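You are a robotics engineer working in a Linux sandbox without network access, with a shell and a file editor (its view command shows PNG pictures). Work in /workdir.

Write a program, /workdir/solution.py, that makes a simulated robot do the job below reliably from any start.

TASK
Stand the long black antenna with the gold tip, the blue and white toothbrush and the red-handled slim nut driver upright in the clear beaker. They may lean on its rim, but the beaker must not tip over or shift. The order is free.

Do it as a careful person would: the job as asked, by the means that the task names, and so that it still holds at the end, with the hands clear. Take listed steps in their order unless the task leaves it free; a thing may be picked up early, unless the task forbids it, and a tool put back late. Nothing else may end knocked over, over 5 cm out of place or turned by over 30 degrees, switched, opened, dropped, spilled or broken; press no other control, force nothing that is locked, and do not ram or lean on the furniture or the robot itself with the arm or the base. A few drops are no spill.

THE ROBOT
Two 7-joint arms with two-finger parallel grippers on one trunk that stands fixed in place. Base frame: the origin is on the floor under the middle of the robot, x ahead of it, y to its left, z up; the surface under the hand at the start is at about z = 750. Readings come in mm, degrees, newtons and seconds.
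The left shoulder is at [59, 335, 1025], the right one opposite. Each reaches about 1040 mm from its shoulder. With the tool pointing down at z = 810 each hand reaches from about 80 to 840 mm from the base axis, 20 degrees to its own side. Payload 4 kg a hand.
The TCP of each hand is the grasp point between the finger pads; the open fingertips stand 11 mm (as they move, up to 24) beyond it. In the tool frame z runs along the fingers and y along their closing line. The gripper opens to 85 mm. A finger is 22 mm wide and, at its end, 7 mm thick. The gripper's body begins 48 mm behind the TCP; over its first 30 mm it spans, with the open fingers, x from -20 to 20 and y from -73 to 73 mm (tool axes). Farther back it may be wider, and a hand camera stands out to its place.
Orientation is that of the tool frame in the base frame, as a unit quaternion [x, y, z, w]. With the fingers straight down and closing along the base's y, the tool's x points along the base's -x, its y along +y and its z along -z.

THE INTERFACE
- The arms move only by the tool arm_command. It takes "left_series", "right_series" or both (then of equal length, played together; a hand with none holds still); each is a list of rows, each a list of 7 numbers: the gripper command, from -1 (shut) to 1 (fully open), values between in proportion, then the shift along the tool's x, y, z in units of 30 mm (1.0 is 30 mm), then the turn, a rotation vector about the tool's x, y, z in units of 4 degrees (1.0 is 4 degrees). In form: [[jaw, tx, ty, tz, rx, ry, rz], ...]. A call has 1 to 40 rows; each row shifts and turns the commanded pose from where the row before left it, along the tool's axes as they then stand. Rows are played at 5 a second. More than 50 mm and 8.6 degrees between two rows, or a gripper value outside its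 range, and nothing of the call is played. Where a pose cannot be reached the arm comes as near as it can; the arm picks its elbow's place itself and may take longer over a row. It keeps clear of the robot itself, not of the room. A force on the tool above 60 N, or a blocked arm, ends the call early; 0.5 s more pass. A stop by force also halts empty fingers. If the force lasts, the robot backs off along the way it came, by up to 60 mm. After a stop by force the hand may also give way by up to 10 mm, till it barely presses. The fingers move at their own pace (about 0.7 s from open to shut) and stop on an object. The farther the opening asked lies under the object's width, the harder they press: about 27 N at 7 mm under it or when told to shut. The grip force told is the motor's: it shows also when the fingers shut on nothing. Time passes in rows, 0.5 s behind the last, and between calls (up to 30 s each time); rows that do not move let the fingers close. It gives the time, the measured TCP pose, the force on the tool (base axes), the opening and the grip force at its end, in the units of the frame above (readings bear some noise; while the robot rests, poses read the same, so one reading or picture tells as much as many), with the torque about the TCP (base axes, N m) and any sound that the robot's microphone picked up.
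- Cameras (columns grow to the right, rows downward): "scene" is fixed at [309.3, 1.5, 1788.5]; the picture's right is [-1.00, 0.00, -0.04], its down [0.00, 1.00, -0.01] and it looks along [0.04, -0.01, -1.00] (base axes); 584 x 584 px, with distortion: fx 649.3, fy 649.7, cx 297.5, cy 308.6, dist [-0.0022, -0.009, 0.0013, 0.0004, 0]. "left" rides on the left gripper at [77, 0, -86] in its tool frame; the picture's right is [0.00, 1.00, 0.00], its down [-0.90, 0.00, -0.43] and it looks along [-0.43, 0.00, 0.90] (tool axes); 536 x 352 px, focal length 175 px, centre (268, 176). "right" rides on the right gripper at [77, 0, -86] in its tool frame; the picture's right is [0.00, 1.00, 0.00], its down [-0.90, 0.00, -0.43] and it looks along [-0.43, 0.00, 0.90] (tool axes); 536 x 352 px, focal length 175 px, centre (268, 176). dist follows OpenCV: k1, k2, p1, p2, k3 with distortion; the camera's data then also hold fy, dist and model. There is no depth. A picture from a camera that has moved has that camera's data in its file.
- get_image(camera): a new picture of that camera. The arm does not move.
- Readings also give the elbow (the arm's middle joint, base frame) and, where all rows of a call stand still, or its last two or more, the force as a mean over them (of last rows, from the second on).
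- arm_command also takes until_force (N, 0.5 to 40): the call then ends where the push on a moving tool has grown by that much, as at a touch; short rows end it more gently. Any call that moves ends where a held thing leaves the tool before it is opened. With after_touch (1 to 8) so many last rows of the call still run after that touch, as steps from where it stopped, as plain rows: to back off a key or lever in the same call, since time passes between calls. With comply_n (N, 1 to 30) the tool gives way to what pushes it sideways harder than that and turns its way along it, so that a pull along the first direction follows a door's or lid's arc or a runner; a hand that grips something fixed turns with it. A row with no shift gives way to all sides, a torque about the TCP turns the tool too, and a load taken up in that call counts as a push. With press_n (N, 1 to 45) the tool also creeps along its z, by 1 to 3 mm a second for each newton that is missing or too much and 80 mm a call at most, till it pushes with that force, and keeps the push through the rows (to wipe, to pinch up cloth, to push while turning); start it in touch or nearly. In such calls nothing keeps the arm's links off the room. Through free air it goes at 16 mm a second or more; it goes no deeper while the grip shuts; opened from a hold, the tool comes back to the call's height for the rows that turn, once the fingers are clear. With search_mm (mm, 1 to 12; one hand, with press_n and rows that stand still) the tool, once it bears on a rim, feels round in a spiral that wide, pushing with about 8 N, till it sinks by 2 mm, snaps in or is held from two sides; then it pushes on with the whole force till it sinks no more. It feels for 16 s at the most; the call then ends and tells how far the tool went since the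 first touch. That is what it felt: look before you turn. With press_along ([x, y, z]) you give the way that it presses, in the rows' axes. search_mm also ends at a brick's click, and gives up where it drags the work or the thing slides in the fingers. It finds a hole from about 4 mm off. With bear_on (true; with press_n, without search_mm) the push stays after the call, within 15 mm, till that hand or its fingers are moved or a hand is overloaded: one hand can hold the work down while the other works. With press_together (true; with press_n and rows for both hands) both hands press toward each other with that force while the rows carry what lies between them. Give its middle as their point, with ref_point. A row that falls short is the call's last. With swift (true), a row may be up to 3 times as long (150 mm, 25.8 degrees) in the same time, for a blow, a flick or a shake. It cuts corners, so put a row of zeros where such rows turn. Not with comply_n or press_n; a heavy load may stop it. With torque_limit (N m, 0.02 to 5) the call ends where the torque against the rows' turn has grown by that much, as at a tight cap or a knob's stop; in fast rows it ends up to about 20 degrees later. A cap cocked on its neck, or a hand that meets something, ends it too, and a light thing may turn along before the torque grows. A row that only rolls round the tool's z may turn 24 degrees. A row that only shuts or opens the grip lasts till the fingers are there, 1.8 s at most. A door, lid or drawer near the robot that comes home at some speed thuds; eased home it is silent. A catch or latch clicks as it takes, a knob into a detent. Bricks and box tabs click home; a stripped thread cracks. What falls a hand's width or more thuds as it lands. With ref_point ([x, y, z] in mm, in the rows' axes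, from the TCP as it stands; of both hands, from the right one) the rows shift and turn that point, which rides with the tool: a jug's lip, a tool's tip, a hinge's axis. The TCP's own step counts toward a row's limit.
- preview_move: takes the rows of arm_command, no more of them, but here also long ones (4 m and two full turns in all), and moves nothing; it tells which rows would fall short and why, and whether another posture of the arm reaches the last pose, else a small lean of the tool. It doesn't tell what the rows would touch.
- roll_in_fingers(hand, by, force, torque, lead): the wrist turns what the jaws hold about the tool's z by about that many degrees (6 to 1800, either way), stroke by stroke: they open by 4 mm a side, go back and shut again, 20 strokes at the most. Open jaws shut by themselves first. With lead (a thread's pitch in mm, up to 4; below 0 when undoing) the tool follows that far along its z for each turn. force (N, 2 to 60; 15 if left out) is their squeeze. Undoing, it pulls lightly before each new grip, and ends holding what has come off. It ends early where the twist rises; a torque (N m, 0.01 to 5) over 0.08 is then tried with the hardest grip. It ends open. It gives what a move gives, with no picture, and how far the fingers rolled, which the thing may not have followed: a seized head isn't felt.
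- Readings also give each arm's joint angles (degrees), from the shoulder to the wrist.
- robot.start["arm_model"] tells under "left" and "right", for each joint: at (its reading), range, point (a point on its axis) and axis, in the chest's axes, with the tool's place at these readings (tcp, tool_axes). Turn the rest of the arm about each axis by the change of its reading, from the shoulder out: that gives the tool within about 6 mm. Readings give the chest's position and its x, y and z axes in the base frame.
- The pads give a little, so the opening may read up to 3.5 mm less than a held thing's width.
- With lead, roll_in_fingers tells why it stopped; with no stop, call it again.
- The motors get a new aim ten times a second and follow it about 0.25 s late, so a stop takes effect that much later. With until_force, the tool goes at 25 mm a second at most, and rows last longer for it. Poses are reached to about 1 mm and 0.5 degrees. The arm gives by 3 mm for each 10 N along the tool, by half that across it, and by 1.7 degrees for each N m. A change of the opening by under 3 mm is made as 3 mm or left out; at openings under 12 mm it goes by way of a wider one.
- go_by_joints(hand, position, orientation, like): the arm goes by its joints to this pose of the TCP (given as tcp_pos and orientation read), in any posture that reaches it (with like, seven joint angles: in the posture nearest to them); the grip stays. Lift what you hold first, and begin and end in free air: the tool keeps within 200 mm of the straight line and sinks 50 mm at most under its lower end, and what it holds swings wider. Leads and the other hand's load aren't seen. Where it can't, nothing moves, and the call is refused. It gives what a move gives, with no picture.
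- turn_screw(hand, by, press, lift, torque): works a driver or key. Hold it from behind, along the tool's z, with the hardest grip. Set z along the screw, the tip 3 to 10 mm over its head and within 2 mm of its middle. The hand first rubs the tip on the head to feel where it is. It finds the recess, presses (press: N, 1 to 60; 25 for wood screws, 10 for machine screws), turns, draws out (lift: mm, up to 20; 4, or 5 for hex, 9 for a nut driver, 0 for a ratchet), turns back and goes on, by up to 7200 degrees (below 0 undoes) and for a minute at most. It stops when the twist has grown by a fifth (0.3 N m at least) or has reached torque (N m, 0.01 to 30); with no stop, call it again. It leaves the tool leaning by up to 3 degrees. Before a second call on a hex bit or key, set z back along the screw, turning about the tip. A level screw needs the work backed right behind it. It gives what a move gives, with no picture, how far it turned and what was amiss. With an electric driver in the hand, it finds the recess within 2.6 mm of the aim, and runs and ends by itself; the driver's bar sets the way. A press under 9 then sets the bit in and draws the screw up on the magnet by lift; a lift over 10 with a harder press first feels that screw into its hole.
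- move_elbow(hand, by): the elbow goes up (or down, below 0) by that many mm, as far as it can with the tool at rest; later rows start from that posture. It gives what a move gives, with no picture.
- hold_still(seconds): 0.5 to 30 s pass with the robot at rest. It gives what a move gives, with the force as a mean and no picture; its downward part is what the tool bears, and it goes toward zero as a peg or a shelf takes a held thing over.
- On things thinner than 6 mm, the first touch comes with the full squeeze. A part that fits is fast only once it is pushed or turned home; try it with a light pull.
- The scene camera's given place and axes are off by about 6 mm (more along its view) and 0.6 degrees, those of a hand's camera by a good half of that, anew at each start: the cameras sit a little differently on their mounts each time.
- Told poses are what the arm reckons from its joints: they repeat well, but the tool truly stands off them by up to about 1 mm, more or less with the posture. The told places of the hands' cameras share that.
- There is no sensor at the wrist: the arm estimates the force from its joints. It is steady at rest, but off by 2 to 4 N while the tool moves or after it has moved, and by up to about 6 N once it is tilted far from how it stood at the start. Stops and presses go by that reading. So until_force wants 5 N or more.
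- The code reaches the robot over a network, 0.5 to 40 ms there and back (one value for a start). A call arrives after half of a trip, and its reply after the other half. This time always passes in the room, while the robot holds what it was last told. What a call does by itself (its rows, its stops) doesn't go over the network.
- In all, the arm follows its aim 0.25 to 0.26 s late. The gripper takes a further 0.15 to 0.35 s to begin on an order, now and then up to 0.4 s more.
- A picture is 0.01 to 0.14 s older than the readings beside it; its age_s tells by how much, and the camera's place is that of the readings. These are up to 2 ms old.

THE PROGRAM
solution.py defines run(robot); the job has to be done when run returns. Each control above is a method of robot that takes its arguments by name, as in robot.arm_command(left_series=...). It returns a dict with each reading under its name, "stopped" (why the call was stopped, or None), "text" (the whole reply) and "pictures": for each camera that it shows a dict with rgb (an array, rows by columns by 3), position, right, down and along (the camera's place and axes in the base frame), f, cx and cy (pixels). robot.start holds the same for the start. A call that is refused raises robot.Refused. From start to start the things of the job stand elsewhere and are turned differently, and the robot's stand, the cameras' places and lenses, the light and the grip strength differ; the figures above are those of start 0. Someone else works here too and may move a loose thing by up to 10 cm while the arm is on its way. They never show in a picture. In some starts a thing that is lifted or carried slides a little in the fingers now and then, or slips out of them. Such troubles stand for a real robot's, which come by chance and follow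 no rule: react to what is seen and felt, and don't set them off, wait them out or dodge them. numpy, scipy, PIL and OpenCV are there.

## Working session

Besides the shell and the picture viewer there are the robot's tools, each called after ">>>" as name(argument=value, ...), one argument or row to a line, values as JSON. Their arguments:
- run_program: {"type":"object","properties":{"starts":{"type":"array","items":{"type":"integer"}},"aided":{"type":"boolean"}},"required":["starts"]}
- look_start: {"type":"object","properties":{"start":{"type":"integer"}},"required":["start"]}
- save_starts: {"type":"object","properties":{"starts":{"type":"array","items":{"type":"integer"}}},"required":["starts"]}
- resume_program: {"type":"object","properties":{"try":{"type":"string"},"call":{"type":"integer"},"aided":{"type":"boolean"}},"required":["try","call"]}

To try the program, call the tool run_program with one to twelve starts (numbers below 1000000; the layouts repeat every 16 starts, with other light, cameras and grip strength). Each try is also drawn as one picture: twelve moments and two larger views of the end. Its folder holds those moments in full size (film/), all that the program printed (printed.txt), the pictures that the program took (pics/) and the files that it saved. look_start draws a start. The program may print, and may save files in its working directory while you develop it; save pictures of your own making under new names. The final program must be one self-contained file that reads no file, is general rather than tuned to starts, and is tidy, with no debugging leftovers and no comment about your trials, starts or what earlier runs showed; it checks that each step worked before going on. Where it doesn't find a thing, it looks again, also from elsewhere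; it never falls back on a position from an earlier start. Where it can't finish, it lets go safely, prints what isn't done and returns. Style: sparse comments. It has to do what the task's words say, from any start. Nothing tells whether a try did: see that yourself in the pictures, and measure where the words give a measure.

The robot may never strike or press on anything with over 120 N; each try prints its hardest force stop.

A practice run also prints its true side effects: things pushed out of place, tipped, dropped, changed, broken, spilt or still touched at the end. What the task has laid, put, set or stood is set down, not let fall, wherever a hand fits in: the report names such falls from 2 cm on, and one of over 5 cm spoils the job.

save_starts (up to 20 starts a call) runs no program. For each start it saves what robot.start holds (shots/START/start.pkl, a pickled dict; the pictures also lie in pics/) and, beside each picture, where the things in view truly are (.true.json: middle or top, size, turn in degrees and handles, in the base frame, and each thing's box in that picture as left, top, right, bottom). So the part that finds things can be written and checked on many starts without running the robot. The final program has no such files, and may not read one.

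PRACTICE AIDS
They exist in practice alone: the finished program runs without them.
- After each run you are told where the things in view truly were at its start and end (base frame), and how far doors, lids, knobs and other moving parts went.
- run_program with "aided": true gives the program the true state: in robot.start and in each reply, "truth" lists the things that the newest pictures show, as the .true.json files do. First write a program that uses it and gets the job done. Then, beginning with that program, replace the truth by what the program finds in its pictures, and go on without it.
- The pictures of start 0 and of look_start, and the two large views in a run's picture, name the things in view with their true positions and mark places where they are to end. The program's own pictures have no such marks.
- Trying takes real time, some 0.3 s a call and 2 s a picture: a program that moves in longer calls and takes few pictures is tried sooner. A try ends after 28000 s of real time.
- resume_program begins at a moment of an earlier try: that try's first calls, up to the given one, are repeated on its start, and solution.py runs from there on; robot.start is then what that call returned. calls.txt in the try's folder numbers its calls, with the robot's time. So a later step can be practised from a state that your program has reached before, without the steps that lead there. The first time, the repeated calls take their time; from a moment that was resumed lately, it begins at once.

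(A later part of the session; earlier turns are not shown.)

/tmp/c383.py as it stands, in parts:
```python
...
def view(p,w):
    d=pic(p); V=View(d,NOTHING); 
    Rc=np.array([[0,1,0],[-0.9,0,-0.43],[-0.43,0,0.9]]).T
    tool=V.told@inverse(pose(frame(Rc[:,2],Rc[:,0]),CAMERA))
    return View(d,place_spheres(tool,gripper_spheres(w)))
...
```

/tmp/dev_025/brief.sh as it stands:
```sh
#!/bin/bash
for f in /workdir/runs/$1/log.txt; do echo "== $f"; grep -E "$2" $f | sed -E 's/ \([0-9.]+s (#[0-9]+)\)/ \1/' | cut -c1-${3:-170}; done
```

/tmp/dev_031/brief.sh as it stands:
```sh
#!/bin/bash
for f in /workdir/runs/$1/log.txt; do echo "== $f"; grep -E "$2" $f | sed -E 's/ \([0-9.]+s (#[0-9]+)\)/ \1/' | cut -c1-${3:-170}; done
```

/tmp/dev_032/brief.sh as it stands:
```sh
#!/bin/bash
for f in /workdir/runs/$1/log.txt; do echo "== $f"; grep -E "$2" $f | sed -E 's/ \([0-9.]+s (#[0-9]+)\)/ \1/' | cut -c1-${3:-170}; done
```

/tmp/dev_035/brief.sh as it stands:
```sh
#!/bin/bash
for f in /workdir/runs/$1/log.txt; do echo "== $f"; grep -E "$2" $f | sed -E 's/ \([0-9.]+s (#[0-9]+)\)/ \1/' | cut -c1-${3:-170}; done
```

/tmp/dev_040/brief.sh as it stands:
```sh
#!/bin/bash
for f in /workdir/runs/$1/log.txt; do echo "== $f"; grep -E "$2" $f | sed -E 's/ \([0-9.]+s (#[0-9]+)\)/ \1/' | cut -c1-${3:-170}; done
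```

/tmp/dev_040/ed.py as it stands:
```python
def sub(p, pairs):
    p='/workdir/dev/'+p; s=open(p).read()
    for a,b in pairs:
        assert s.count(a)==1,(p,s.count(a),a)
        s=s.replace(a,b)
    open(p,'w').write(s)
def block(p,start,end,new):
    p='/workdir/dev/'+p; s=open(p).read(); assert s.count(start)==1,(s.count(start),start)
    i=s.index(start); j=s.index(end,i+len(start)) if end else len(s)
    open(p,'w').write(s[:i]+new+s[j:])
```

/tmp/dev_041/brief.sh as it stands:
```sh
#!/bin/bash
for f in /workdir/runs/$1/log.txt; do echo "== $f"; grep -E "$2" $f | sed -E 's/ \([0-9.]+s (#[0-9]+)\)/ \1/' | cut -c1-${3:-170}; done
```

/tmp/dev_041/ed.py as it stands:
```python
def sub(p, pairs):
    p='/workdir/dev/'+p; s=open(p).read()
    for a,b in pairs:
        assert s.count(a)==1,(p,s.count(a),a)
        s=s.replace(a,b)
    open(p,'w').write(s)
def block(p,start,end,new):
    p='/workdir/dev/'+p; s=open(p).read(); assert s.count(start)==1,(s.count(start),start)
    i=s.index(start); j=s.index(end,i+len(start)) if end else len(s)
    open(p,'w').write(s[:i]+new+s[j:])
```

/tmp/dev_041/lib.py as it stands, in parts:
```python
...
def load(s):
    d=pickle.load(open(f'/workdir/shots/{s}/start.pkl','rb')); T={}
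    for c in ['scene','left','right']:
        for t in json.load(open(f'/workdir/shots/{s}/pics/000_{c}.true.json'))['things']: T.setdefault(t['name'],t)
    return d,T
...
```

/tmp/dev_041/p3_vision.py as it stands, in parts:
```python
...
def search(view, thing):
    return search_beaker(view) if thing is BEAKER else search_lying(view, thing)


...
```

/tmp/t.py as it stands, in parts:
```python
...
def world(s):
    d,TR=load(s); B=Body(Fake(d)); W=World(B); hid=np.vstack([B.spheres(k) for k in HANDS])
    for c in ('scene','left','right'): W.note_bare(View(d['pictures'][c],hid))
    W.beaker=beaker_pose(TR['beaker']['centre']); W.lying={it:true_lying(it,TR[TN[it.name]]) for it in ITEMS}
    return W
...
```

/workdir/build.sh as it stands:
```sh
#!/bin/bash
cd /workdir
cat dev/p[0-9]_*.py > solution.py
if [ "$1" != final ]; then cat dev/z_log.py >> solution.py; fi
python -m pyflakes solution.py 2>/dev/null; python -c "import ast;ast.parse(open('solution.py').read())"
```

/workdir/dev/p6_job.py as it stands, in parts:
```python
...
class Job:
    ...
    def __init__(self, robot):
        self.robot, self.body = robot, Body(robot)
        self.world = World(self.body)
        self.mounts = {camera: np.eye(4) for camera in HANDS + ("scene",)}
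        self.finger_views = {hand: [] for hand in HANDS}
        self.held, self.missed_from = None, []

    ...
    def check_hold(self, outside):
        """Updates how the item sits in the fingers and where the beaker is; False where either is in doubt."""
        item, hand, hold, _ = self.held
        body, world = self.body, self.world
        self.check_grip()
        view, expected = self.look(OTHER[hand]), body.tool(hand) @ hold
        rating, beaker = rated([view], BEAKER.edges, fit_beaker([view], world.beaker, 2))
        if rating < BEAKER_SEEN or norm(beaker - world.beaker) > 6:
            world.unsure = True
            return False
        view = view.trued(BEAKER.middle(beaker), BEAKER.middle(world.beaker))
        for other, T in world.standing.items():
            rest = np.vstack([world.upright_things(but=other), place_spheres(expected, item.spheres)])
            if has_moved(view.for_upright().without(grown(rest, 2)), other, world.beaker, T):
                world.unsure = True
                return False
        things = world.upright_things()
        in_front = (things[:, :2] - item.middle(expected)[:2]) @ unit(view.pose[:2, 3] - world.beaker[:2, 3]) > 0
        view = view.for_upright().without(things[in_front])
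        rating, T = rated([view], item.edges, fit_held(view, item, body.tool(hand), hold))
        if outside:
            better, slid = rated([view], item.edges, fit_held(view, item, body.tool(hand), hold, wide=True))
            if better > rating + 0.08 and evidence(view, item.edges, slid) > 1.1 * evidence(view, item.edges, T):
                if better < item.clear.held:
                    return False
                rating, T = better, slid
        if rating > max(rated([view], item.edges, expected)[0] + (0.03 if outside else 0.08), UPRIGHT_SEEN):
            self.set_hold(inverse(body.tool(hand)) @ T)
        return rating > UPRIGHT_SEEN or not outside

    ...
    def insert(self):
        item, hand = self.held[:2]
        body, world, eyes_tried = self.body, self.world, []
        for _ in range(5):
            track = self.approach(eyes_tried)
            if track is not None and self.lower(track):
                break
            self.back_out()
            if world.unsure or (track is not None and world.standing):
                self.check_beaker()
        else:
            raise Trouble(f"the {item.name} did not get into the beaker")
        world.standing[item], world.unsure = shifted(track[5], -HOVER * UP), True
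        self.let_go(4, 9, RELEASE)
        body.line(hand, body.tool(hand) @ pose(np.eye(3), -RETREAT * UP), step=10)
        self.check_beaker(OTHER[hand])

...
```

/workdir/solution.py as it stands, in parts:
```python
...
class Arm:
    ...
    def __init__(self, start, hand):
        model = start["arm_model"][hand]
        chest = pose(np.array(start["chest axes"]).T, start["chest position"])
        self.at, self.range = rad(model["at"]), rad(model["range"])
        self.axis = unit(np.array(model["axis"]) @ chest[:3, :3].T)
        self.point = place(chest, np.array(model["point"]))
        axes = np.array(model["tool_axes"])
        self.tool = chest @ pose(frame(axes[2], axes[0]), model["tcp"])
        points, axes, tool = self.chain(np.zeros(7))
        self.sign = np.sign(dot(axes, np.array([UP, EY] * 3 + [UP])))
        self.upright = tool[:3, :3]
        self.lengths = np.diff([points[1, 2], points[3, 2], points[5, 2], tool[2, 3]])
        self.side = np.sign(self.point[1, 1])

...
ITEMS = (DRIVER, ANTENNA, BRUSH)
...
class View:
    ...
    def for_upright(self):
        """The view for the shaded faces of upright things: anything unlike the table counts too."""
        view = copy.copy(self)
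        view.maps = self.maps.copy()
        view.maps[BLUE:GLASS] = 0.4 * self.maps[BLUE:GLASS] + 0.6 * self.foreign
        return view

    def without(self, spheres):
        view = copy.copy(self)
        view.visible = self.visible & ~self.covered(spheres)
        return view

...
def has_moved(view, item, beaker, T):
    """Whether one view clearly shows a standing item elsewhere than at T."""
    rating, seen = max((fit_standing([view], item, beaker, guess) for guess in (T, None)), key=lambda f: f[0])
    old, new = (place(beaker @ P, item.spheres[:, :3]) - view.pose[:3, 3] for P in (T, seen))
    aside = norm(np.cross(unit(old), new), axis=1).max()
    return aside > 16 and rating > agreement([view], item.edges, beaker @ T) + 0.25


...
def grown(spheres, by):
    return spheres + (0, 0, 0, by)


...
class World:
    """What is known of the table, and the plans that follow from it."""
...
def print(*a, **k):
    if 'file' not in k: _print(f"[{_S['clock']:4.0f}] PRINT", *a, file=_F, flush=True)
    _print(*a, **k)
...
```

```bash
cd /workdir; dev/brief.sh '042_start383' "PRINT|STOP|BARRED|pick |SLIP|laying|across|has_moved|wide=True|lower|crowding|any_grasp|plan " 150 | grep -v "STOP.*push on" | head -90; dev/brief.sh '042_start39*' "STOP|crowding" 150 | head -60
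```

```text
== /workdir/runs/042_start383/log.txt
[  78] plan nut driver (0.9, 'left', 118, 0, -1) #33
[ 113] crowding nut driver 0.000 #44
[ 124] pick nut driver True w5.9 F22.1 z24.1 #50
[ 127]   STOP 52 arm_command stopped in row 5 (left hand): the held thing left the tool; the commanded p | None
[ 127] SLIP nut driver mid [368.  93. 832.] axis [-0.1 -1.  -0. ]
[ 127] PRINT Setback: the nut driver is not in the fingers
[ 189] plan nut driver (1.2, 'right', 118, 0, -1) #87
[ 241] pick nut driver True w5.7 F22.1 z24.2 #106
[ 244]   STOP 108 arm_command stopped in row 7 (right hand): the held thing left the tool; the commanded  | None
[ 244] SLIP nut driver mid [371.  90. 854.] axis [-0. -1.  0.]
[ 244] PRINT Setback: the nut driver is not in the fingers
[ 317] plan nut driver None #148
[ 317] any_grasp nut driver (1.2, 'left', 86, 0, -1, 0.0) #148
[ 347] pick nut driver True w5.9 F21.9 z24.1 #157
[ 351] laying [435.  120.  774.9] #159
[ 362]   STOP 162 arm_command stopped in row 13 (left hand): the force on the tool changed by as much as  | None
[ 380] plan nut driver (1.2, 'left', 104, 0, -1) #172
[ 416] pick nut driver True w5.7 F21.6 z24.2 #183
[ 461]   STOP 207 arm_command stopped in row 10 (left hand): the force on the tool changed by as much as  | None
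[ 462] lower True foot[ -4.8 -12.8   3.1] lean2.1@-108 want foot[ -4.7 -12.9   6.3] lean2.0@-110 F[-1.7, -0.6, 1.2] #208
[ 510] plan antenna (3.5, 'left', 115, 0, -1) #231
[ 528] crowding antenna 0.000 #236
[ 540] pick antenna True w7.6 F24.1 z24.0 #242
[ 546]   STOP 245 go_by_joints stopped (left hand): the held thing left the tool; the commanded pose is no | None
[ 546] SLIP antenna mid [606. 106. 870.] axis [0.7 0.7 0.1]
[ 546] PRINT Setback: the antenna is not in the fingers
[ 632] plan antenna (5.9, 'left', 115, 0, -1) #284
[ 632] any_grasp antenna (0.8, 'left', 98, 0, -1, 0.0) #284
[ 667] pick antenna True w6.8 F23.0 z24.0 #296
[ 670] laying [570.   75.  774.1] #298
[ 681]   STOP 301 arm_command stopped in row 13 (left hand): the force on the tool changed by as much as  | None
[ 699] plan antenna (4.4, 'left', 115, 0, -1) #311
[ 727] pick antenna True w7.6 F23.5 z24.1 #322
[ 779] lower True foot[13.3  2.9  1.6] lean9.2@10 want foot[13.2  2.3  6.6] lean9.2@10 F[-1.7, -0.2, 2.0] #345
[ 839] plan toothbrush (5.7, 'left', 125, 0, -1) #372
[ 865] crowding toothbrush 0.000 #378
[ 876] pick toothbrush True w10.0 F24.1 z23.9 #384
[ 904] fit_held toothbrush wide=True q0.38 0.22 ev3.4 d[-4.7 -0.   3.5] r[ 0.1 -4.5 -0. ] mid[342.8  89.5 945.8] foot[348.5  75.5 852. ] lean9.1@112  
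[ 914] has_moved nut driver MOVED #402
[ 914] lower False foot[-5.5  9.7 49. ] lean7.0@128 want foot[-3.   4.3  6.8] lean14.1@125 F[-1.9, -0.4, 0.4] #402
[ 969] SLIP toothbrush mid [355. 506. 991.] axis [ 0.9 -0.4  0.2]
[ 969] PRINT Setback: the toothbrush is not in the fingers
[1046] plan toothbrush (4.5, 'left', 125, 0, -1) #459
[1067] pick toothbrush True w10.0 F24.2 z24.3 #469
[1112] lower True foot[4.4 6.1 3.5] lean16.6@140 want foot[4.3 6.8 6.9] lean16.3@140 F[-0.9, 0.7, 2.9] #490
[1172] PRINT All three stand in the beaker.
== /workdir/runs/042_start394/log.txt
[  89] crowding nut driver 0.000 #28
[ 145]   STOP 56 arm_command stopped in row 8 (left hand): the force on the tool changed by as much as w | None
[ 222] crowding antenna 0.000 #92
[ 278]   STOP 119 arm_command stopped in row 7 (right hand): the force on the tool changed by as much as  | None
[ 344] crowding toothbrush 0.000 #144
[ 403]   STOP 173 arm_command stopped in row 9 (right hand): the force on the tool changed by as much as  | None
== /workdir/runs/042_start395/log.txt
[ 123] crowding nut driver 0.000 #44
[ 241] crowding antenna 0.000 #96
[ 376] crowding toothbrush 0.000 #151
== /workdir/runs/042_start396/log.txt
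[ 119] crowding nut driver 0.000 #43
[ 178]   STOP 73 arm_command stopped in row 9 (left hand): the force on the tool changed by as much as w | None
[ 238] crowding antenna 0.000 #101
[ 387] crowding toothbrush 0.000 #166
[ 444]   STOP 193 arm_command stopped in row 8 (left hand): the force on the tool changed by as much as w | None
== /workdir/runs/042_start397/log.txt
[ 116] crowding nut driver 0.000 #48
[ 172]   STOP 77 arm_command stopped in row 8 (right hand): the force on the tool changed by as much as  | None
[ 244] crowding antenna 0.000 #112
[ 388] crowding toothbrush 0.000 #173
```

View /workdir/runs/041_start382/film.png

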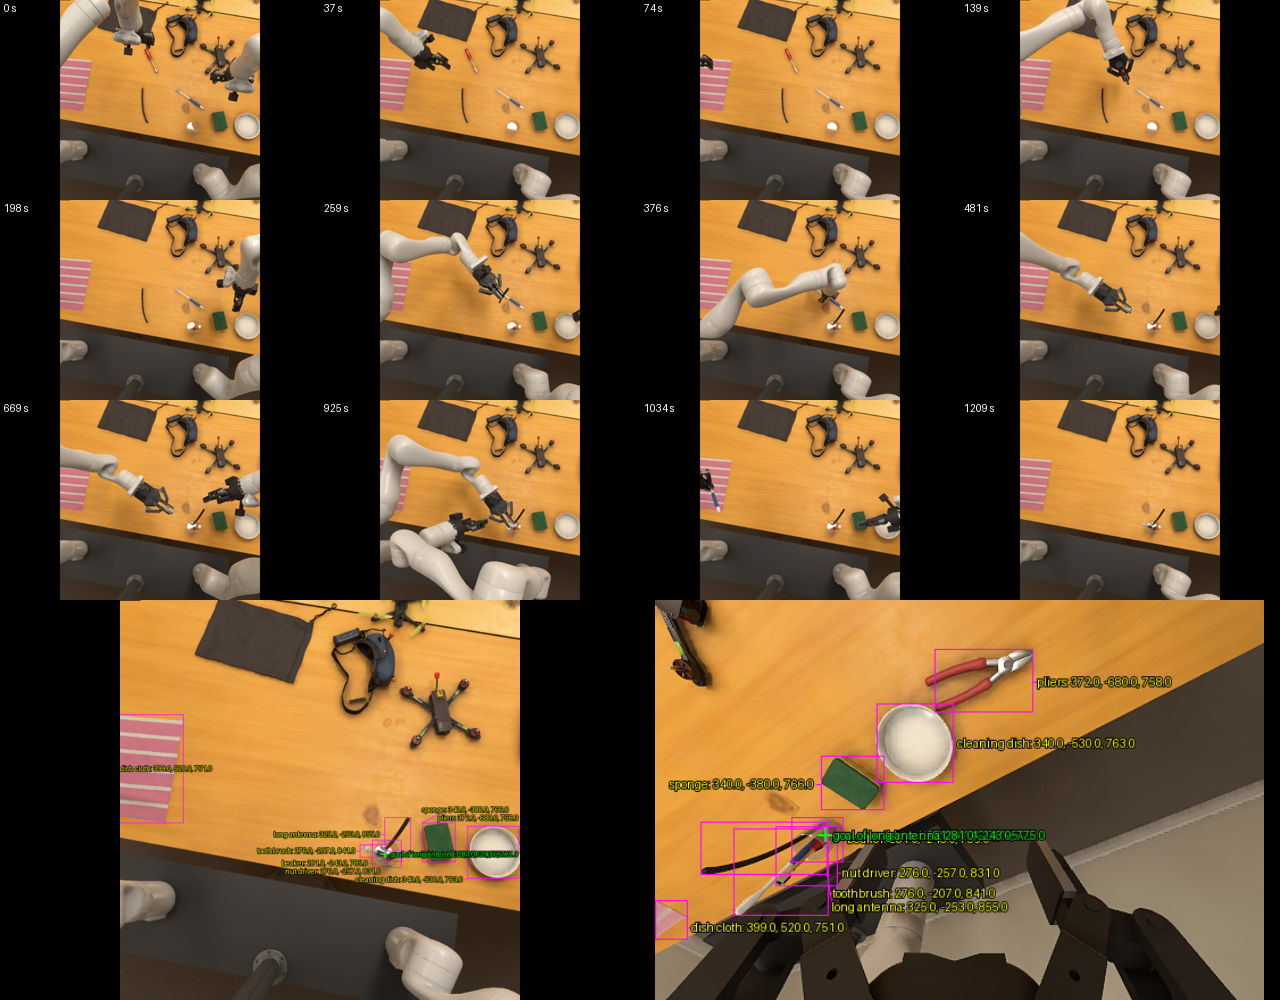

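```bash
cd /workdir; ls dev; sed -n 120,200p dev/z_log.py; grep -rl "resume\|arm_model" dev/*.py
```

```text
brief.sh
ed.py
exp2.py
exp3.py
exp4.py
exp5.py
exp6.py
exp7.py
exp8.py
explore1.py
geo.py
lib.py
mounts.pkl
old_job_v1.txt
p1_kin.py
p2_models.py
p3_vision.py
p4_motion.py
p5_plan.py
p6_job.py
show.py
z_log.py
dev/exp6.py
dev/p1_kin.py
```

>>> save_starts(
  starts=[383],
)

```text
shots/383: start.pkl, pics/000_scene.true.json, pics/000_right.true.json, pics/000_left.true.json
```

```bash
cd /workdir; cat > dev/z_resume.py <<'EOF'

_run2 = run
def run(robot):
    class P:
        def __getattr__(s, n): return getattr(robot, n)
    p = P(); p.start = dict(robot.start)
    for k, v in _START.items(): p.start.setdefault(k, v)
    p.start['pictures'] = {c: robot.get_image(camera=c)['pictures'][c] for c in ('left', 'right', 'scene')}
    w0 = World.__init__
    def wi(s, b): w0(s, b); s.lost = {i for i in ITEMS if i.name in _IN}
    World.__init__ = wi
    _run2(p)
EOF
cat > dev/mkresume.sh <<'EOF'
#!/bin/bash
cd /workdir; ./build.sh
python - "$1" "$2" >> solution.py <<'PY'
import pickle,sys,json,numpy as np
d=pickle.load(open(f'/workdir/shots/{sys.argv[1]}/start.pkl','rb'))
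print('\n_START =',json.dumps({k:d[k] for k in ('arm_model','chest axes','chest position')},default=lambda a:a.tolist()))
print('_IN =',repr(sys.argv[2]))
PY
cat dev/z_resume.py >> solution.py
EOF
chmod +x dev/mkresume.sh; dev/mkresume.sh 383 "nut driver"; tail -18 solution.py | cut -c1-150
```

```text
    import sys
    if sys._getframe(2).f_code.co_name == 'descend': return f'{it.name} {r:.3f}'
_wrap(World, 'crowding', _s_crowd)

_START = {"arm_model": {"left": {"at": [-10.3, 30.96, -48.66, 76.81, 22.91, 82.15, 142.8], "range": [[-175.0, 175.0], [-126.0, 126.0], [-175.0, 175.0]
_IN = 'nut driver'

_run2 = run
def run(robot):
    class P:
        def __getattr__(s, n): return getattr(robot, n)
    p = P(); p.start = dict(robot.start)
    for k, v in _START.items(): p.start.setdefault(k, v)
    p.start['pictures'] = {c: robot.get_image(camera=c)['pictures'][c] for c in ('left', 'right', 'scene')}
    w0 = World.__init__
    def wi(s, b): w0(s, b); s.lost = {i for i in ITEMS if i.name in _IN}
    World.__init__ = wi
    _run2(p)
```

>>> resume_program(
  try="041_start383",
  call=109,
)

```text
start 383: the program crashed; ended at 255 s after 0 calls; force stops 0; side effects: none; picture: runs/044_start383/film.png
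truly, at the start (base frame, mm): toothbrush middle [486.0, -168.0, 758.0], turned -106.0 degrees; beaker middle [308.0, -47.0, 785.0], turned 121.0 degrees; nut driver middle [368.0, 93.0, 759.0], turned -94.0 degrees; long antenna middle [586.0, 119.0, 755.0], turned -117.0 degrees; sponge middle [340.0, -180.0, 766.0]; third head strap link middle [670.0, 110.0, 762.0], turned to -0.0 degrees (shut -60.0, open 60.0); front right bare motor middle [612.0, -84.0, 771.0], turned to -0.0 degrees (shut 0.0, open 360.0); fourth head strap link middle [691.0, 136.0, 762.0], turned to -0.0 degrees (shut -60.0, open 60.0); second head strap link middle [683.0, 81.0, 762.0], turned to -0.0 degrees (shut -60.0, open 60.0); fifth head strap link middle [726.0, 143.0, 762.0], turned to -0.0 degrees (shut -60.0, open 60.0); spiral cable wrap middle [708.0, 98.0, 756.0], turned 112.0 degrees; first head strap link middle [709.0, 66.0, 762.0], turned to -0.0 degrees (shut -60.0, open 60.0); cleaning dish middle [340.0, -330.0, 763.0], turned 180.0 degrees; front left bare motor middle [663.0, -242.0, 771.0], turned to 0.0 degrees (shut 0.0, open 360.0); sixth head strap link middle [758.0, 138.0, 762.0], turned to -0.0 degrees (shut -60.0, open 60.0); bare quadcopter middle [716.0, -138.0, 780.0], turned -162.0 degrees
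truly, at the end (base frame, mm): toothbrush middle [486.0, -168.0, 758.0], turned -106.0 degrees; beaker middle [308.0, -47.0, 785.0], turned 121.0 degrees; nut driver middle [305.0, -59.0, 831.0], turned 118.0 degrees; long antenna middle [650.0, 140.0, 755.0], turned -112.0 degrees; second head strap link middle [683.0, 81.0, 762.0], turned to -0.0 degrees (shut -60.0, open 60.0); third head strap link middle [670.0, 110.0, 762.0], turned to -0.0 degrees (shut -60.0, open 60.0); first head strap link middle [709.0, 66.0, 762.0], turned to -0.0 degrees (shut -60.0, open 60.0); fourth head strap link middle [691.0, 136.0, 762.0], turned to -0.0 degrees (shut -60.0, open 60.0); spiral cable wrap middle [708.0, 98.0, 756.0], turned 112.0 degrees; fifth head strap link middle [726.0, 143.0, 762.0], turned to -0.0 degrees (shut -60.0, open 60.0); sixth head strap link middle [758.0, 138.0, 762.0], turned to -0.0 degrees (shut -60.0, open 60.0); front right bare motor middle [612.0, -84.0, 771.0], turned to -0.0 degrees (shut 0.0, open 360.0); rear right bare motor middle [754.0, -38.0, 771.0], turned to -0.0 degrees (shut 0.0, open 360.0); seventh head strap link middle [788.0, 148.0, 761.0], turned to -0.0 degrees (shut -60.0, open 60.0); goggles power button middle [839.0, 47.0, 814.0], slid to -0.0 (shut 0.0, open 2.0); video goggles middle [829.0, 71.0, 783.0], turned -167.0 degrees
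truly, parts that move: third head strap link turns from -60 (shut) to 60 (open) degrees: -0 at the start, -0 to -0 on the way, -0 at the end; front right bare motor turns from 0 (shut) to 360 (open) degrees: -0 at the start, -0 to -0 on the way, -0 at the end; fourth head strap link turns from -60 (shut) to 60 (open) degrees: -0 at the start, -0 to -0 on the way, -0 at the end; second head strap link turns from -60 (shut) to 60 (open) degrees: -0 at the start, -0 to -0 on the way, -0 at the end; fifth head strap link turns from -60 (shut) to 60 (open) degrees: -0 at the start, -0 to -0 on the way, -0 at the end; first head strap link turns from -60 (shut) to 60 (open) degrees: -0 at the start, -0 to -0 on the way, -0 at the end; front left bare motor turns from 0 (shut) to 360 (open) degrees: 0 at the start, 0 to 0 on the way, 0 at the end; sixth head strap link turns from -60 (shut) to 60 (open) degrees: -0 at the start, -0 to -0 on the way, -0 at the end
"](Robot())
          ~~~~~~~~~~~~~~^^^^^^^^^^^^^^^
  File "<frozen runpy>", line 294, in run_path
  File "<frozen runpy>", line 98, in _run_module_code
  File "<frozen runpy>", line 88, in _run_code
  File "solution.py", line 1967, in <module>
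    _START = {"arm_model": {"left": {"at": [-10.3, 30.96, -48.66, 76.81, 22.91, 82.15, 142.8], "range": [[-175.0, 175.0], [-126.0, 126.0], [-175.0, 175.0], [2.0, 145.0], [-175.0, 175.0], [-117.0, 117.0], [-175.0, 175.0]], "point": [[60.0, 330.0, -128.4], [59.0, 335.3, 0.0], [164.4, 360.9, 180.4], [267.6, 375.4, 363.3], [428.7, 245.6, 337.6], [512.2, 181.9, 323.3], [512.2, 181.6, 155.8]], "axis": [[0.0, 0.0, -1.0], [-0.1789, 0.9839, 0.0], [0.5061, 0.092, 0.8576], [0.5153, 0.7651, -0.3862], [0.7889, -0.5995, -0.1352], [0.605, 0.7962, -0.0005], [0.0008, -0.0012, -1.0]], "slides": [false, false, false, false, false, false, false], "tcp": [512.3, 181.4, 13.8], "tool_axes": [[-1.0, 0.0005, -0.0008], [0.0005, 1.0, -0.0012], [0.0008, -0.0012, -1.0]]}, "right": {"at": [0.62, 20.11, -36.94, 85.82, 12.19, 78.15, 141.58], "range": [[-175.0, 175.0], [-126.0, 126.0], [-175.0, 175.0], [2.0, 145.0], [-175.0, 175.0], [-117.0, 117.0], [-175.0, 175.0]], "point": [[60.0, -330.0, -128.4], [60.1, -335.4, 0.0], [132.5, -341.0, 197.5], [201.2, -335.1, 396.4], [357.4, -203.4, 354.9], [438.5, -138.9, 333.1], [438.4, -138.8, 165.6]], "axis": [[0.0, 0.0, 1.0], [-0.0108, 0.9999, 0.0], [-0.3439, -0.0037, -0.939], [-0.573, 0.7931, 0.2067], [-0.767, -0.6078, 0.2056], [-0.621, 0.7838, 0.0001], [0.0002, 0.0001, 1.0]], "slides": [false, false, false, false, false, false, false], "tcp": [438.4, -138.8, 23.6], "tool_axes": [[-1.0, 0.0006, 0.0002], [0.0006, 1.0, -0.0001], [-0.0002, -0.0001, -1.0]]}}, "chest axes": [[1.0, -0.0004, 0.0], [0.0004, 1.0, 0.0], [0.0, 0.0, 1.0]], "chest position": [0.0, -0.0, 1024.8]}
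                                                                                                                                                                                                                                                                                                                                                                                                                                                                                                                                                                                                         ^^^^^
NameError: name 'false' is not defined. Did you mean: 'False'?
```

```bash
cd /workdir; sed -i "s/^print('\\\\n_START =',json.dumps(\(.*\)))$/print('\\\\n_START =',repr(json.loads(json.dumps(\1))))/" dev/mkresume.sh; cat dev/mkresume.sh; dev/mkresume.sh 383 "nut driver"; grep -c false solution.py; python -c "
import os; os.chdir('/tmp'); exec(open('/workdir/solution.py').read()); print('ok')"
```

```text
#!/bin/bash
cd /workdir; ./build.sh
python - "$1" "$2" >> solution.py <<'PY'
import pickle,sys,json,numpy as np
d=pickle.load(open(f'/workdir/shots/{sys.argv[1]}/start.pkl','rb'))
print('\n_START =',repr(json.loads(json.dumps({k:d[k] for k in ('arm_model','chest axes','chest position')},default=lambda a:a.tolist()))))
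print('_IN =',repr(sys.argv[2]))
PY
cat dev/z_resume.py >> solution.py
0
ok
```

>>> resume_program(
  try="041_start383",
  call=109,
)

```text
start 383: the program ran to its end; ended at 689 s after 188 calls; force stops 0; side effects: none; picture: runs/045_start383/film.png
truly, at the start (base frame, mm): toothbrush middle [486.0, -168.0, 758.0], turned -106.0 degrees; beaker middle [308.0, -47.0, 785.0], turned 121.0 degrees; nut driver middle [368.0, 93.0, 759.0], turned -94.0 degrees; long antenna middle [586.0, 119.0, 755.0], turned -117.0 degrees; sponge middle [340.0, -180.0, 766.0]; third head strap link middle [670.0, 110.0, 762.0], turned to -0.0 degrees (shut -60.0, open 60.0); front right bare motor middle [612.0, -84.0, 771.0], turned to -0.0 degrees (shut 0.0, open 360.0); fourth head strap link middle [691.0, 136.0, 762.0], turned to -0.0 degrees (shut -60.0, open 60.0); second head strap link middle [683.0, 81.0, 762.0], turned to -0.0 degrees (shut -60.0, open 60.0); fifth head strap link middle [726.0, 143.0, 762.0], turned to -0.0 degrees (shut -60.0, open 60.0); spiral cable wrap middle [708.0, 98.0, 756.0], turned 112.0 degrees; first head strap link middle [709.0, 66.0, 762.0], turned to -0.0 degrees (shut -60.0, open 60.0); cleaning dish middle [340.0, -330.0, 763.0], turned 180.0 degrees; front left bare motor middle [663.0, -242.0, 771.0], turned to 0.0 degrees (shut 0.0, open 360.0); sixth head strap link middle [758.0, 138.0, 762.0], turned to -0.0 degrees (shut -60.0, open 60.0); bare quadcopter middle [716.0, -138.0, 780.0], turned -162.0 degrees
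truly, at the end (base frame, mm): toothbrush middle [292.0, -14.0, 839.0], turned 125.0 degrees; beaker middle [308.0, -47.0, 785.0], turned 121.0 degrees; nut driver middle [305.0, -59.0, 831.0], turned -94.0 degrees; long antenna middle [354.0, -56.0, 854.0], turned 167.0 degrees; alcohol bottle middle [440.0, -700.0, 824.0], turned 150.0 degrees; pliers middle [372.0, -480.0, 758.0], turned -100.0 degrees; dish cloth middle [399.0, 720.0, 751.0], its own corners [[534.0, 881.0, 751.0], [240.0, 854.0, 752.0], [262.0, 561.0, 751.0], [560.0, 583.0, 752.0]], 100% lying open; cleaning dish middle [340.0, -330.0, 763.0], turned 180.0 degrees; third right small parts cabinet drawer middle [354.0, -955.0, 852.0], slid to 0.0 (shut 0.0, open 125.0)
truly, parts that move: third head strap link turns from -60 (shut) to 60 (open) degrees: -0 at the start, -0 to -0 on the way, -0 at the end; front right bare motor turns from 0 (shut) to 360 (open) degrees: -0 at the start, -0 to -0 on the way, -0 at the end; fourth head strap link turns from -60 (shut) to 60 (open) degrees: -0 at the start, -0 to -0 on the way, -0 at the end; second head strap link turns from -60 (shut) to 60 (open) degrees: -0 at the start, -0 to -0 on the way, -0 at the end; fifth head strap link turns from -60 (shut) to 60 (open) degrees: -0 at the start, -0 to -0 on the way, -0 at the end; first head strap link turns from -60 (shut) to 60 (open) degrees: -0 at the start, -0 to -0 on the way, -0 at the end; front left bare motor turns from 0 (shut) to 360 (open) degrees: 0 at the start, 0 to 0 on the way, 0 at the end; sixth head strap link turns from -60 (shut) to 60 (open) degrees: -0 at the start, -0 to -0 on the way, -0 at the end
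All three stand in the beaker.
```

```bash
cd /workdir; dev/brief.sh '045_start383' "PRINT|STOP|BARRED|pick |SLIP|laying|across|has_moved|wide=True|lower|crowding|any_grasp|plan " 150
```

```text
== /workdir/runs/045_start383/log.txt
[ 330] plan antenna (4.2, 'left', 115, 0, -1) #35
[ 330] any_grasp antenna (0.8, 'left', 134, 0, 1, 0.0) #35
[ 358] crowding antenna 0.007 #45
[ 369] pick antenna True w7.3 F24.3 z24.1 #51
[ 373] laying [525.  120.  774.1] #53
[ 385]   STOP 57 arm_command stopped in row 13 (left hand): the force on the tool changed by as much as  | None
[ 393] plan antenna (2.6, 'left', 115, 0, -1) #63
[ 415] crowding antenna 0.000 #68
[ 427] pick antenna True w7.6 F23.4 z24.2 #74
[ 479] lower True foot[13.  -2.1  1.3] lean9.3@-10 want foot[13.2 -2.3  6.6] lean9.2@-10 F[-1.1, 0.0, 0.5] #98
[ 530] plan toothbrush (4.7, 'left', 125, 0, -1) #122
[ 553] crowding toothbrush 0.000 #127
[ 564] pick toothbrush True w10.0 F23.4 z24.1 #133
[ 612] lower True foot[-3.8  3.5  3. ] lean13.6@141 want foot[-4.   3.4  6.8] lean13.7@140 F[-2.7, 0.3, 1.9] #154
[ 689] PRINT All three stand in the beaker.
```

```bash
cd /workdir/runs/041_start382; awk '$2>370 && $2<960' calls.txt | awk '{printf "%s:%s:%s ", $1, int($2), substr($4,1,2)}'; echo; ls pics | grep png | tr '\n' ' '
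```

```text
155:371:ar 156:371:ge 157:372:ar 158:372:ge 159:375:ar 160:377:ar 161:378:ar 162:380:ar 163:384:go 164:386:go 165:388:go 166:390:go 167:392:go 168:394:go 169:397:go 170:399:go 171:399:ge 172:404:ar 173:404:ge 174:408:ar 175:411:go 176:412:go 177:414:go 178:416:go 179:417:go 180:419:go 181:421:go 182:423:go 183:425:go 184:429:go 185:433:go 186:433:ge 187:436:go 188:438:go 189:440:go 190:441:go 191:441:ge 192:454:go 193:456:go 194:458:go 195:460:go 196:463:go 197:465:go 198:467:go 199:469:go 200:471:go 201:474:go 202:476:go 203:478:go 204:481:go 205:482:go 206:484:go 207:484:ge 208:490:ar 209:490:ge 210:493:ar 211:495:go 212:498:go 213:500:go 214:502:go 215:504:go 216:506:go 217:508:go 218:512:go 219:516:go 220:516:ge 221:519:go 222:521:go 223:523:go 224:524:go 225:524:ge 226:537:go 227:539:go 228:541:go 229:543:go 230:546:go 231:548:go 232:550:go 233:552:go 234:554:go 235:557:go 236:559:go 237:561:go 238:563:go 239:571:go 240:573:go 241:575:go 242:577:go 243:579:go 244:580:go 245:582:go 246:582:ge 247:588:ar 248:588:ge 249:593:ar 250:596:go 251:598:go 252:600:go 253:603:go 254:605:go 255:608:go 256:611:go 257:613:go 258:615:go 259:617:go 260:617:ge 261:619:go 262:621:go 263:621:ge 264:633:go 265:635:go 266:637:go 267:639:go 268:641:go 269:644:go 270:646:go 271:649:go 272:651:go 273:653:go 274:656:go 275:657:go 276:659:go 277:663:go 278:666:go 279:669:go 280:669:ge 281:675:go 282:677:go 283:679:go 284:682:go 285:683:go 286:686:go 287:688:go 288:688:ge 289:693:ar 290:693:ge 291:697:ar 292:699:go 293:701:go 294:703:go 295:706:go 296:708:go 297:710:go 298:711:go 299:715:go 300:719:go 301:719:ge 302:722:go 303:724:go 304:725:go 305:727:go 306:727:ge 307:739:go 308:741:go 309:743:go 310:745:go 311:748:go 312:750:go 313:752:go 314:754:go 315:756:go 316:758:go 317:764:ar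 318:767:ar 319:768:ar 320:771:ar 321:771:ge 322:774:go 323:776:ar 324:776:ge 325:785:ar 326:787:go 327:787:ge 328:789:ar 329:789:ge 330:791:ar 331:791:ge 332:794:ar 333:795:ar 334:797:ar 335:798:ar 336:801:go 337:803:go 338:806:go 339:808:go 340:810:go 341:812:go 342:814:go 343:816:go 344:816:ge 345:822:ar 346:822:ge 347:826:ar 348:828:go 349:829:go 350:831:go 351:833:go 352:836:go 353:838:go 354:840:go 355:842:go 356:847:go 357:851:go 358:851:ge 359:853:go 360:855:go 361:856:go 362:858:go 363:858:ge 364:871:go 365:873:go 366:876:go 367:878:go 368:880:go 369:883:go 370:884:go 371:887:go 372:889:go 373:892:go 374:894:go 375:897:go 376:898:go 377:900:go 378:907:go 379:909:go 380:911:go 381:912:go 382:914:go 383:916:go 384:918:go 385:919:go 386:919:ge 387:925:ar 388:925:ge 389:928:ar 390:931:go 391:935:go 392:937:go 393:939:go 394:941:go 395:943:go 396:946:go 397:948:go 398:950:go 399:953:go 400:956:go 401:956:ge 402:959:go 
000_left.png 000_right.png 000_scene.png 009_right.png 013_right.png 025_left.png 028_left.png 032_left.png 045_right.png 058_left.png 060_left.png 062_left.png 081_right.png 083_right.png 086_right.png 100_right.png 116_left.png 121_left.png 123_left.png 125_left.png 143_right.png 146_right.png 149_right.png 162_right.png 178_left.png 185_left.png 187_left.png 189_left.png 204_right.png 206_right.png 220_right.png 225_right.png 243_right.png 245_right.png 257_right.png 262_right.png 285_right.png 287_right.png 300_right.png 303_right.png 322_right.png 330_right.png 332_right.png 344_right.png 349_right.png 365_left.png 368_left.png 372_left.png 374_left.png 376_left.png 389_right.png 391_right.png 404_right.png 409_right.png 433_right.png 436_right.png 449_right.png 454_right.png 470_right.png 472_right.png 484_right.png 489_right.png 510_right.png 512_right.png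 514_right.png 531_right.png 544_left.png 
```

```bash
cd /workdir/runs/041_start382/pics; python -c "
from PIL import Image
n=['204_right','206_right','245_right','287_right','332_right','391_right','436_right','512_right','514_right']
W=Image.new('RGB',(536*3,352*3))
for i,k in enumerate(n): W.paste(Image.open(k+'.png'),(536*(i%3),352*(i//3)))
W.save('/tmp/m.png')
"
```

```text
(no output)
```

View /tmp/m.png

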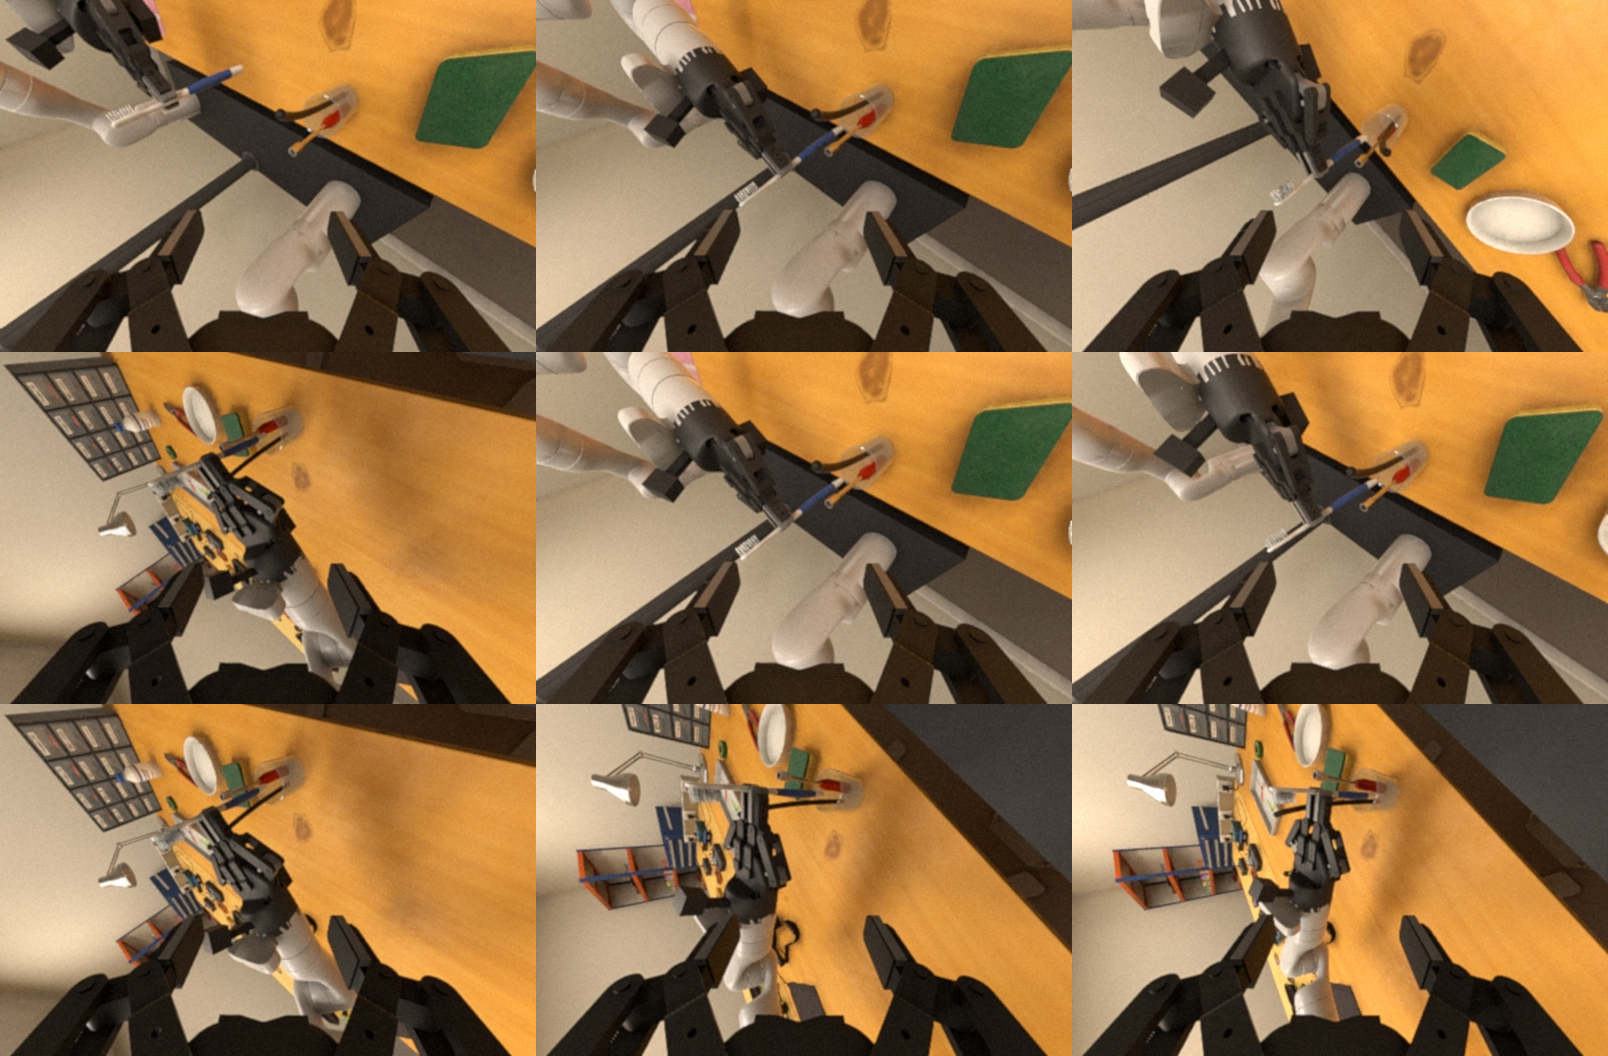

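```bash
cd /workdir; cat > /tmp/hm.py <<'EOF'
import glob,re
for f in sorted(glob.glob('/workdir/runs/0[2-4]*/log.txt')):
    L=open(f).read().split('\n')
    for i,l in enumerate(L):
        m=re.search(r'has_moved (.*) MOVED.*#(\d+)',l)
        if m:
            n=m.group(1)
            b=[x for x in L[:i] if f'IN {n}' in x][-1:]; a=[x for x in L[i:] if f'IN {n}' in x][:1]
            g=lambda x: re.search(r'foot.*?mid\[.*?\]',x[0]).group(0) if x else None
            print(f.split('/')[3],n,m.group(2),'|',g(b),'->',g(a))
EOF
python /tmp/hm.py
```

```text
025_start317 nut driver 242 | foot[  0.  -20.    3.8] lean6.1@97 mid[361.    3.9 831.3] -> foot[-19.   -3.    5.3] lean18.7@-28 mid[365.4   1.2 829.2]
025_start317 nut driver 277 | foot[-19.   -3.    5.3] lean18.7@-28 mid[365.4   1.2 829.2] -> foot[-16.3  17.1   7.3] lean36.6@-64 mid[365.7  -8.3 819.9]
025_start317 nut driver 318 | foot[-16.3  17.1   7.3] lean36.6@-64 mid[365.7  -8.3 819.9] -> foot[15.5 -1.3  5.9] lean23.4@-131 mid[356.3  -7.9 827.5]
030_start5079 antenna 184 | foot[13.9 -0.5  3.6] lean9.1@-8 mid[ 375.3 -149.7  855. ] -> foot[14.9 -0.5  3.6] lean9.5@-9 mid[ 377.6 -150.   854.9]
031_start336 antenna 174 | foot[14.9 -5.3  3.7] lean10.8@28 mid[366.6 -60.1 854.7] -> foot[15.4 -5.6  3.6] lean9.3@21 mid[366.  -63.3 855. ]
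039_start362 nut driver 275 | foot[-7.8 12.   3. ] lean0.4@-132 mid[411.9 -50.4 831. ] -> foot[-7.4 10.2  3. ] lean0.4@-110 mid[412.6 -52.5 831. ]
039_start365 antenna 366 | foot[19.6  6.6  3.4] lean7.0@2 mid[397.2  22.2 855.5] -> foot[18.4  2.5  3.4] lean6.5@-1 mid[395.4  17.1 855.6]
039_start369 antenna 292 | foot[13.  19.4  5. ] lean34.4@-148 mid[375.8 -26.9 839.1] -> foot[13.9 17.5  4.9] lean32.7@-151 mid[377.9 -25.6 840.7]
040_start377 nut driver 198 | foot[ 4.  -9.4  3.4] lean2.9@-74 mid[ 437.  -210.6  831.3] -> foot[  5.2 -13.    3.1] lean0.4@29 mid[ 437.5 -210.   831. ]
040_start377 nut driver 233 | foot[  5.2 -13.    3.1] lean0.4@29 mid[ 437.5 -210.   831. ] -> foot[  5.3 -10.    3.1] lean1.0@-118 mid[ 436.9 -208.3  831.1]
040_start378 nut driver 194 | foot[-6.6 12.   3.3] lean2.4@-149 mid[411.1 -52.1 831.2] -> foot[-7.1  9.2  3. ] lean0.3@32 mid[413.9 -53.2 831. ]
040_start379 antenna 236 | foot[-24.8   0.7   5.1] lean36.6@16 mid[ 552.3 -231.7  837.4] -> foot[-24.7   0.7   5.1] lean35.9@16 mid[ 551.2 -231.7  838.1]
042_start383 nut driver 402 | foot[ -1.3 -14.3   3.3] lean2.2@122 mid[305.4 -59.  831.2] -> foot[-4.8 -9.5  3. ] lean0.2@17 mid[303.7 -56.1 831. ]
```

```bash
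cd /workdir; for f in $(grep -l "has_moved" runs/0[2-4]*/log.txt); do echo "== $f"; grep -E "has_moved|check_hold (True|False)|insertion near=False" $f | awk '/insertion/{k=0} /check_hold (True|False)/{k++} /has_moved/{print "stage", k+1, $0}' | cut -c1-100; done
```

```text
== runs/025_start317/log.txt
stage 1 [ 528] has_moved nut driver MOVED (0.7s #242)
stage 1 [ 601] has_moved nut driver MOVED (0.7s #277)
stage 1 [ 690] has_moved nut driver MOVED (0.7s #318)
== runs/030_start5079/log.txt
stage 1 [ 424] has_moved antenna MOVED (0.9s #184)
== runs/031_start336/log.txt
stage 1 [ 397] has_moved antenna MOVED (0.7s #174)
== runs/039_start362/log.txt
stage 1 [ 611] has_moved nut driver MOVED (0.6s #275)
== runs/039_start365/log.txt
stage 1 [ 782] has_moved antenna MOVED (0.8s #366)
== runs/039_start369/log.txt
stage 2 [ 631] has_moved antenna MOVED (0.9s #292)
== runs/040_start377/log.txt
stage 1 [ 447] has_moved nut driver MOVED (0.5s #198)
stage 3 [ 533] has_moved nut driver MOVED (0.6s #233)
== runs/040_start378/log.txt
stage 2 [ 443] has_moved nut driver MOVED (0.6s #194)
== runs/040_start379/log.txt
stage 1 [ 558] has_moved antenna MOVED (0.9s #236)
== runs/042_start383/log.txt
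stage 3 [ 914] has_moved nut driver MOVED (0.5s #402)
```

```bash
cd /workdir/dev; cat > /tmp/e2.py <<'EOF'
exec(open('/workdir/dev/ed.py').read())
sub('p6_job.py',[
("self.held, self.missed_from = None, []","self.held, self.missed_from, self.doubted = None, [], set()"),
("""            if has_moved(view.for_upright().without(grown(rest, 2)), other, world.beaker, T):
                world.unsure = True
""","""            shown = view.for_upright().without(grown(rest, 2))
            if other not in self.doubted and has_moved(shown, other, world.beaker, T):
                self.doubted.add(other)
                world.unsure = True
"""),
("""        body, world, eyes_tried = self.body, self.world, []
""","""        body, world, eyes_tried = self.body, self.world, []
        self.doubted.clear()
"""),
])
EOF
python /tmp/e2.py; cd ..; ./build.sh final; python /tmp/un.py; awk 'length>120' solution.py; wc -l solution.py; tail -5 solution.py; cp solution.py /tmp/final_046.py
```

```text
['numpy', 'run']
1849 solution.py
              "All three stand in the beaker.")


def run(robot):
    Job(robot).work()
```

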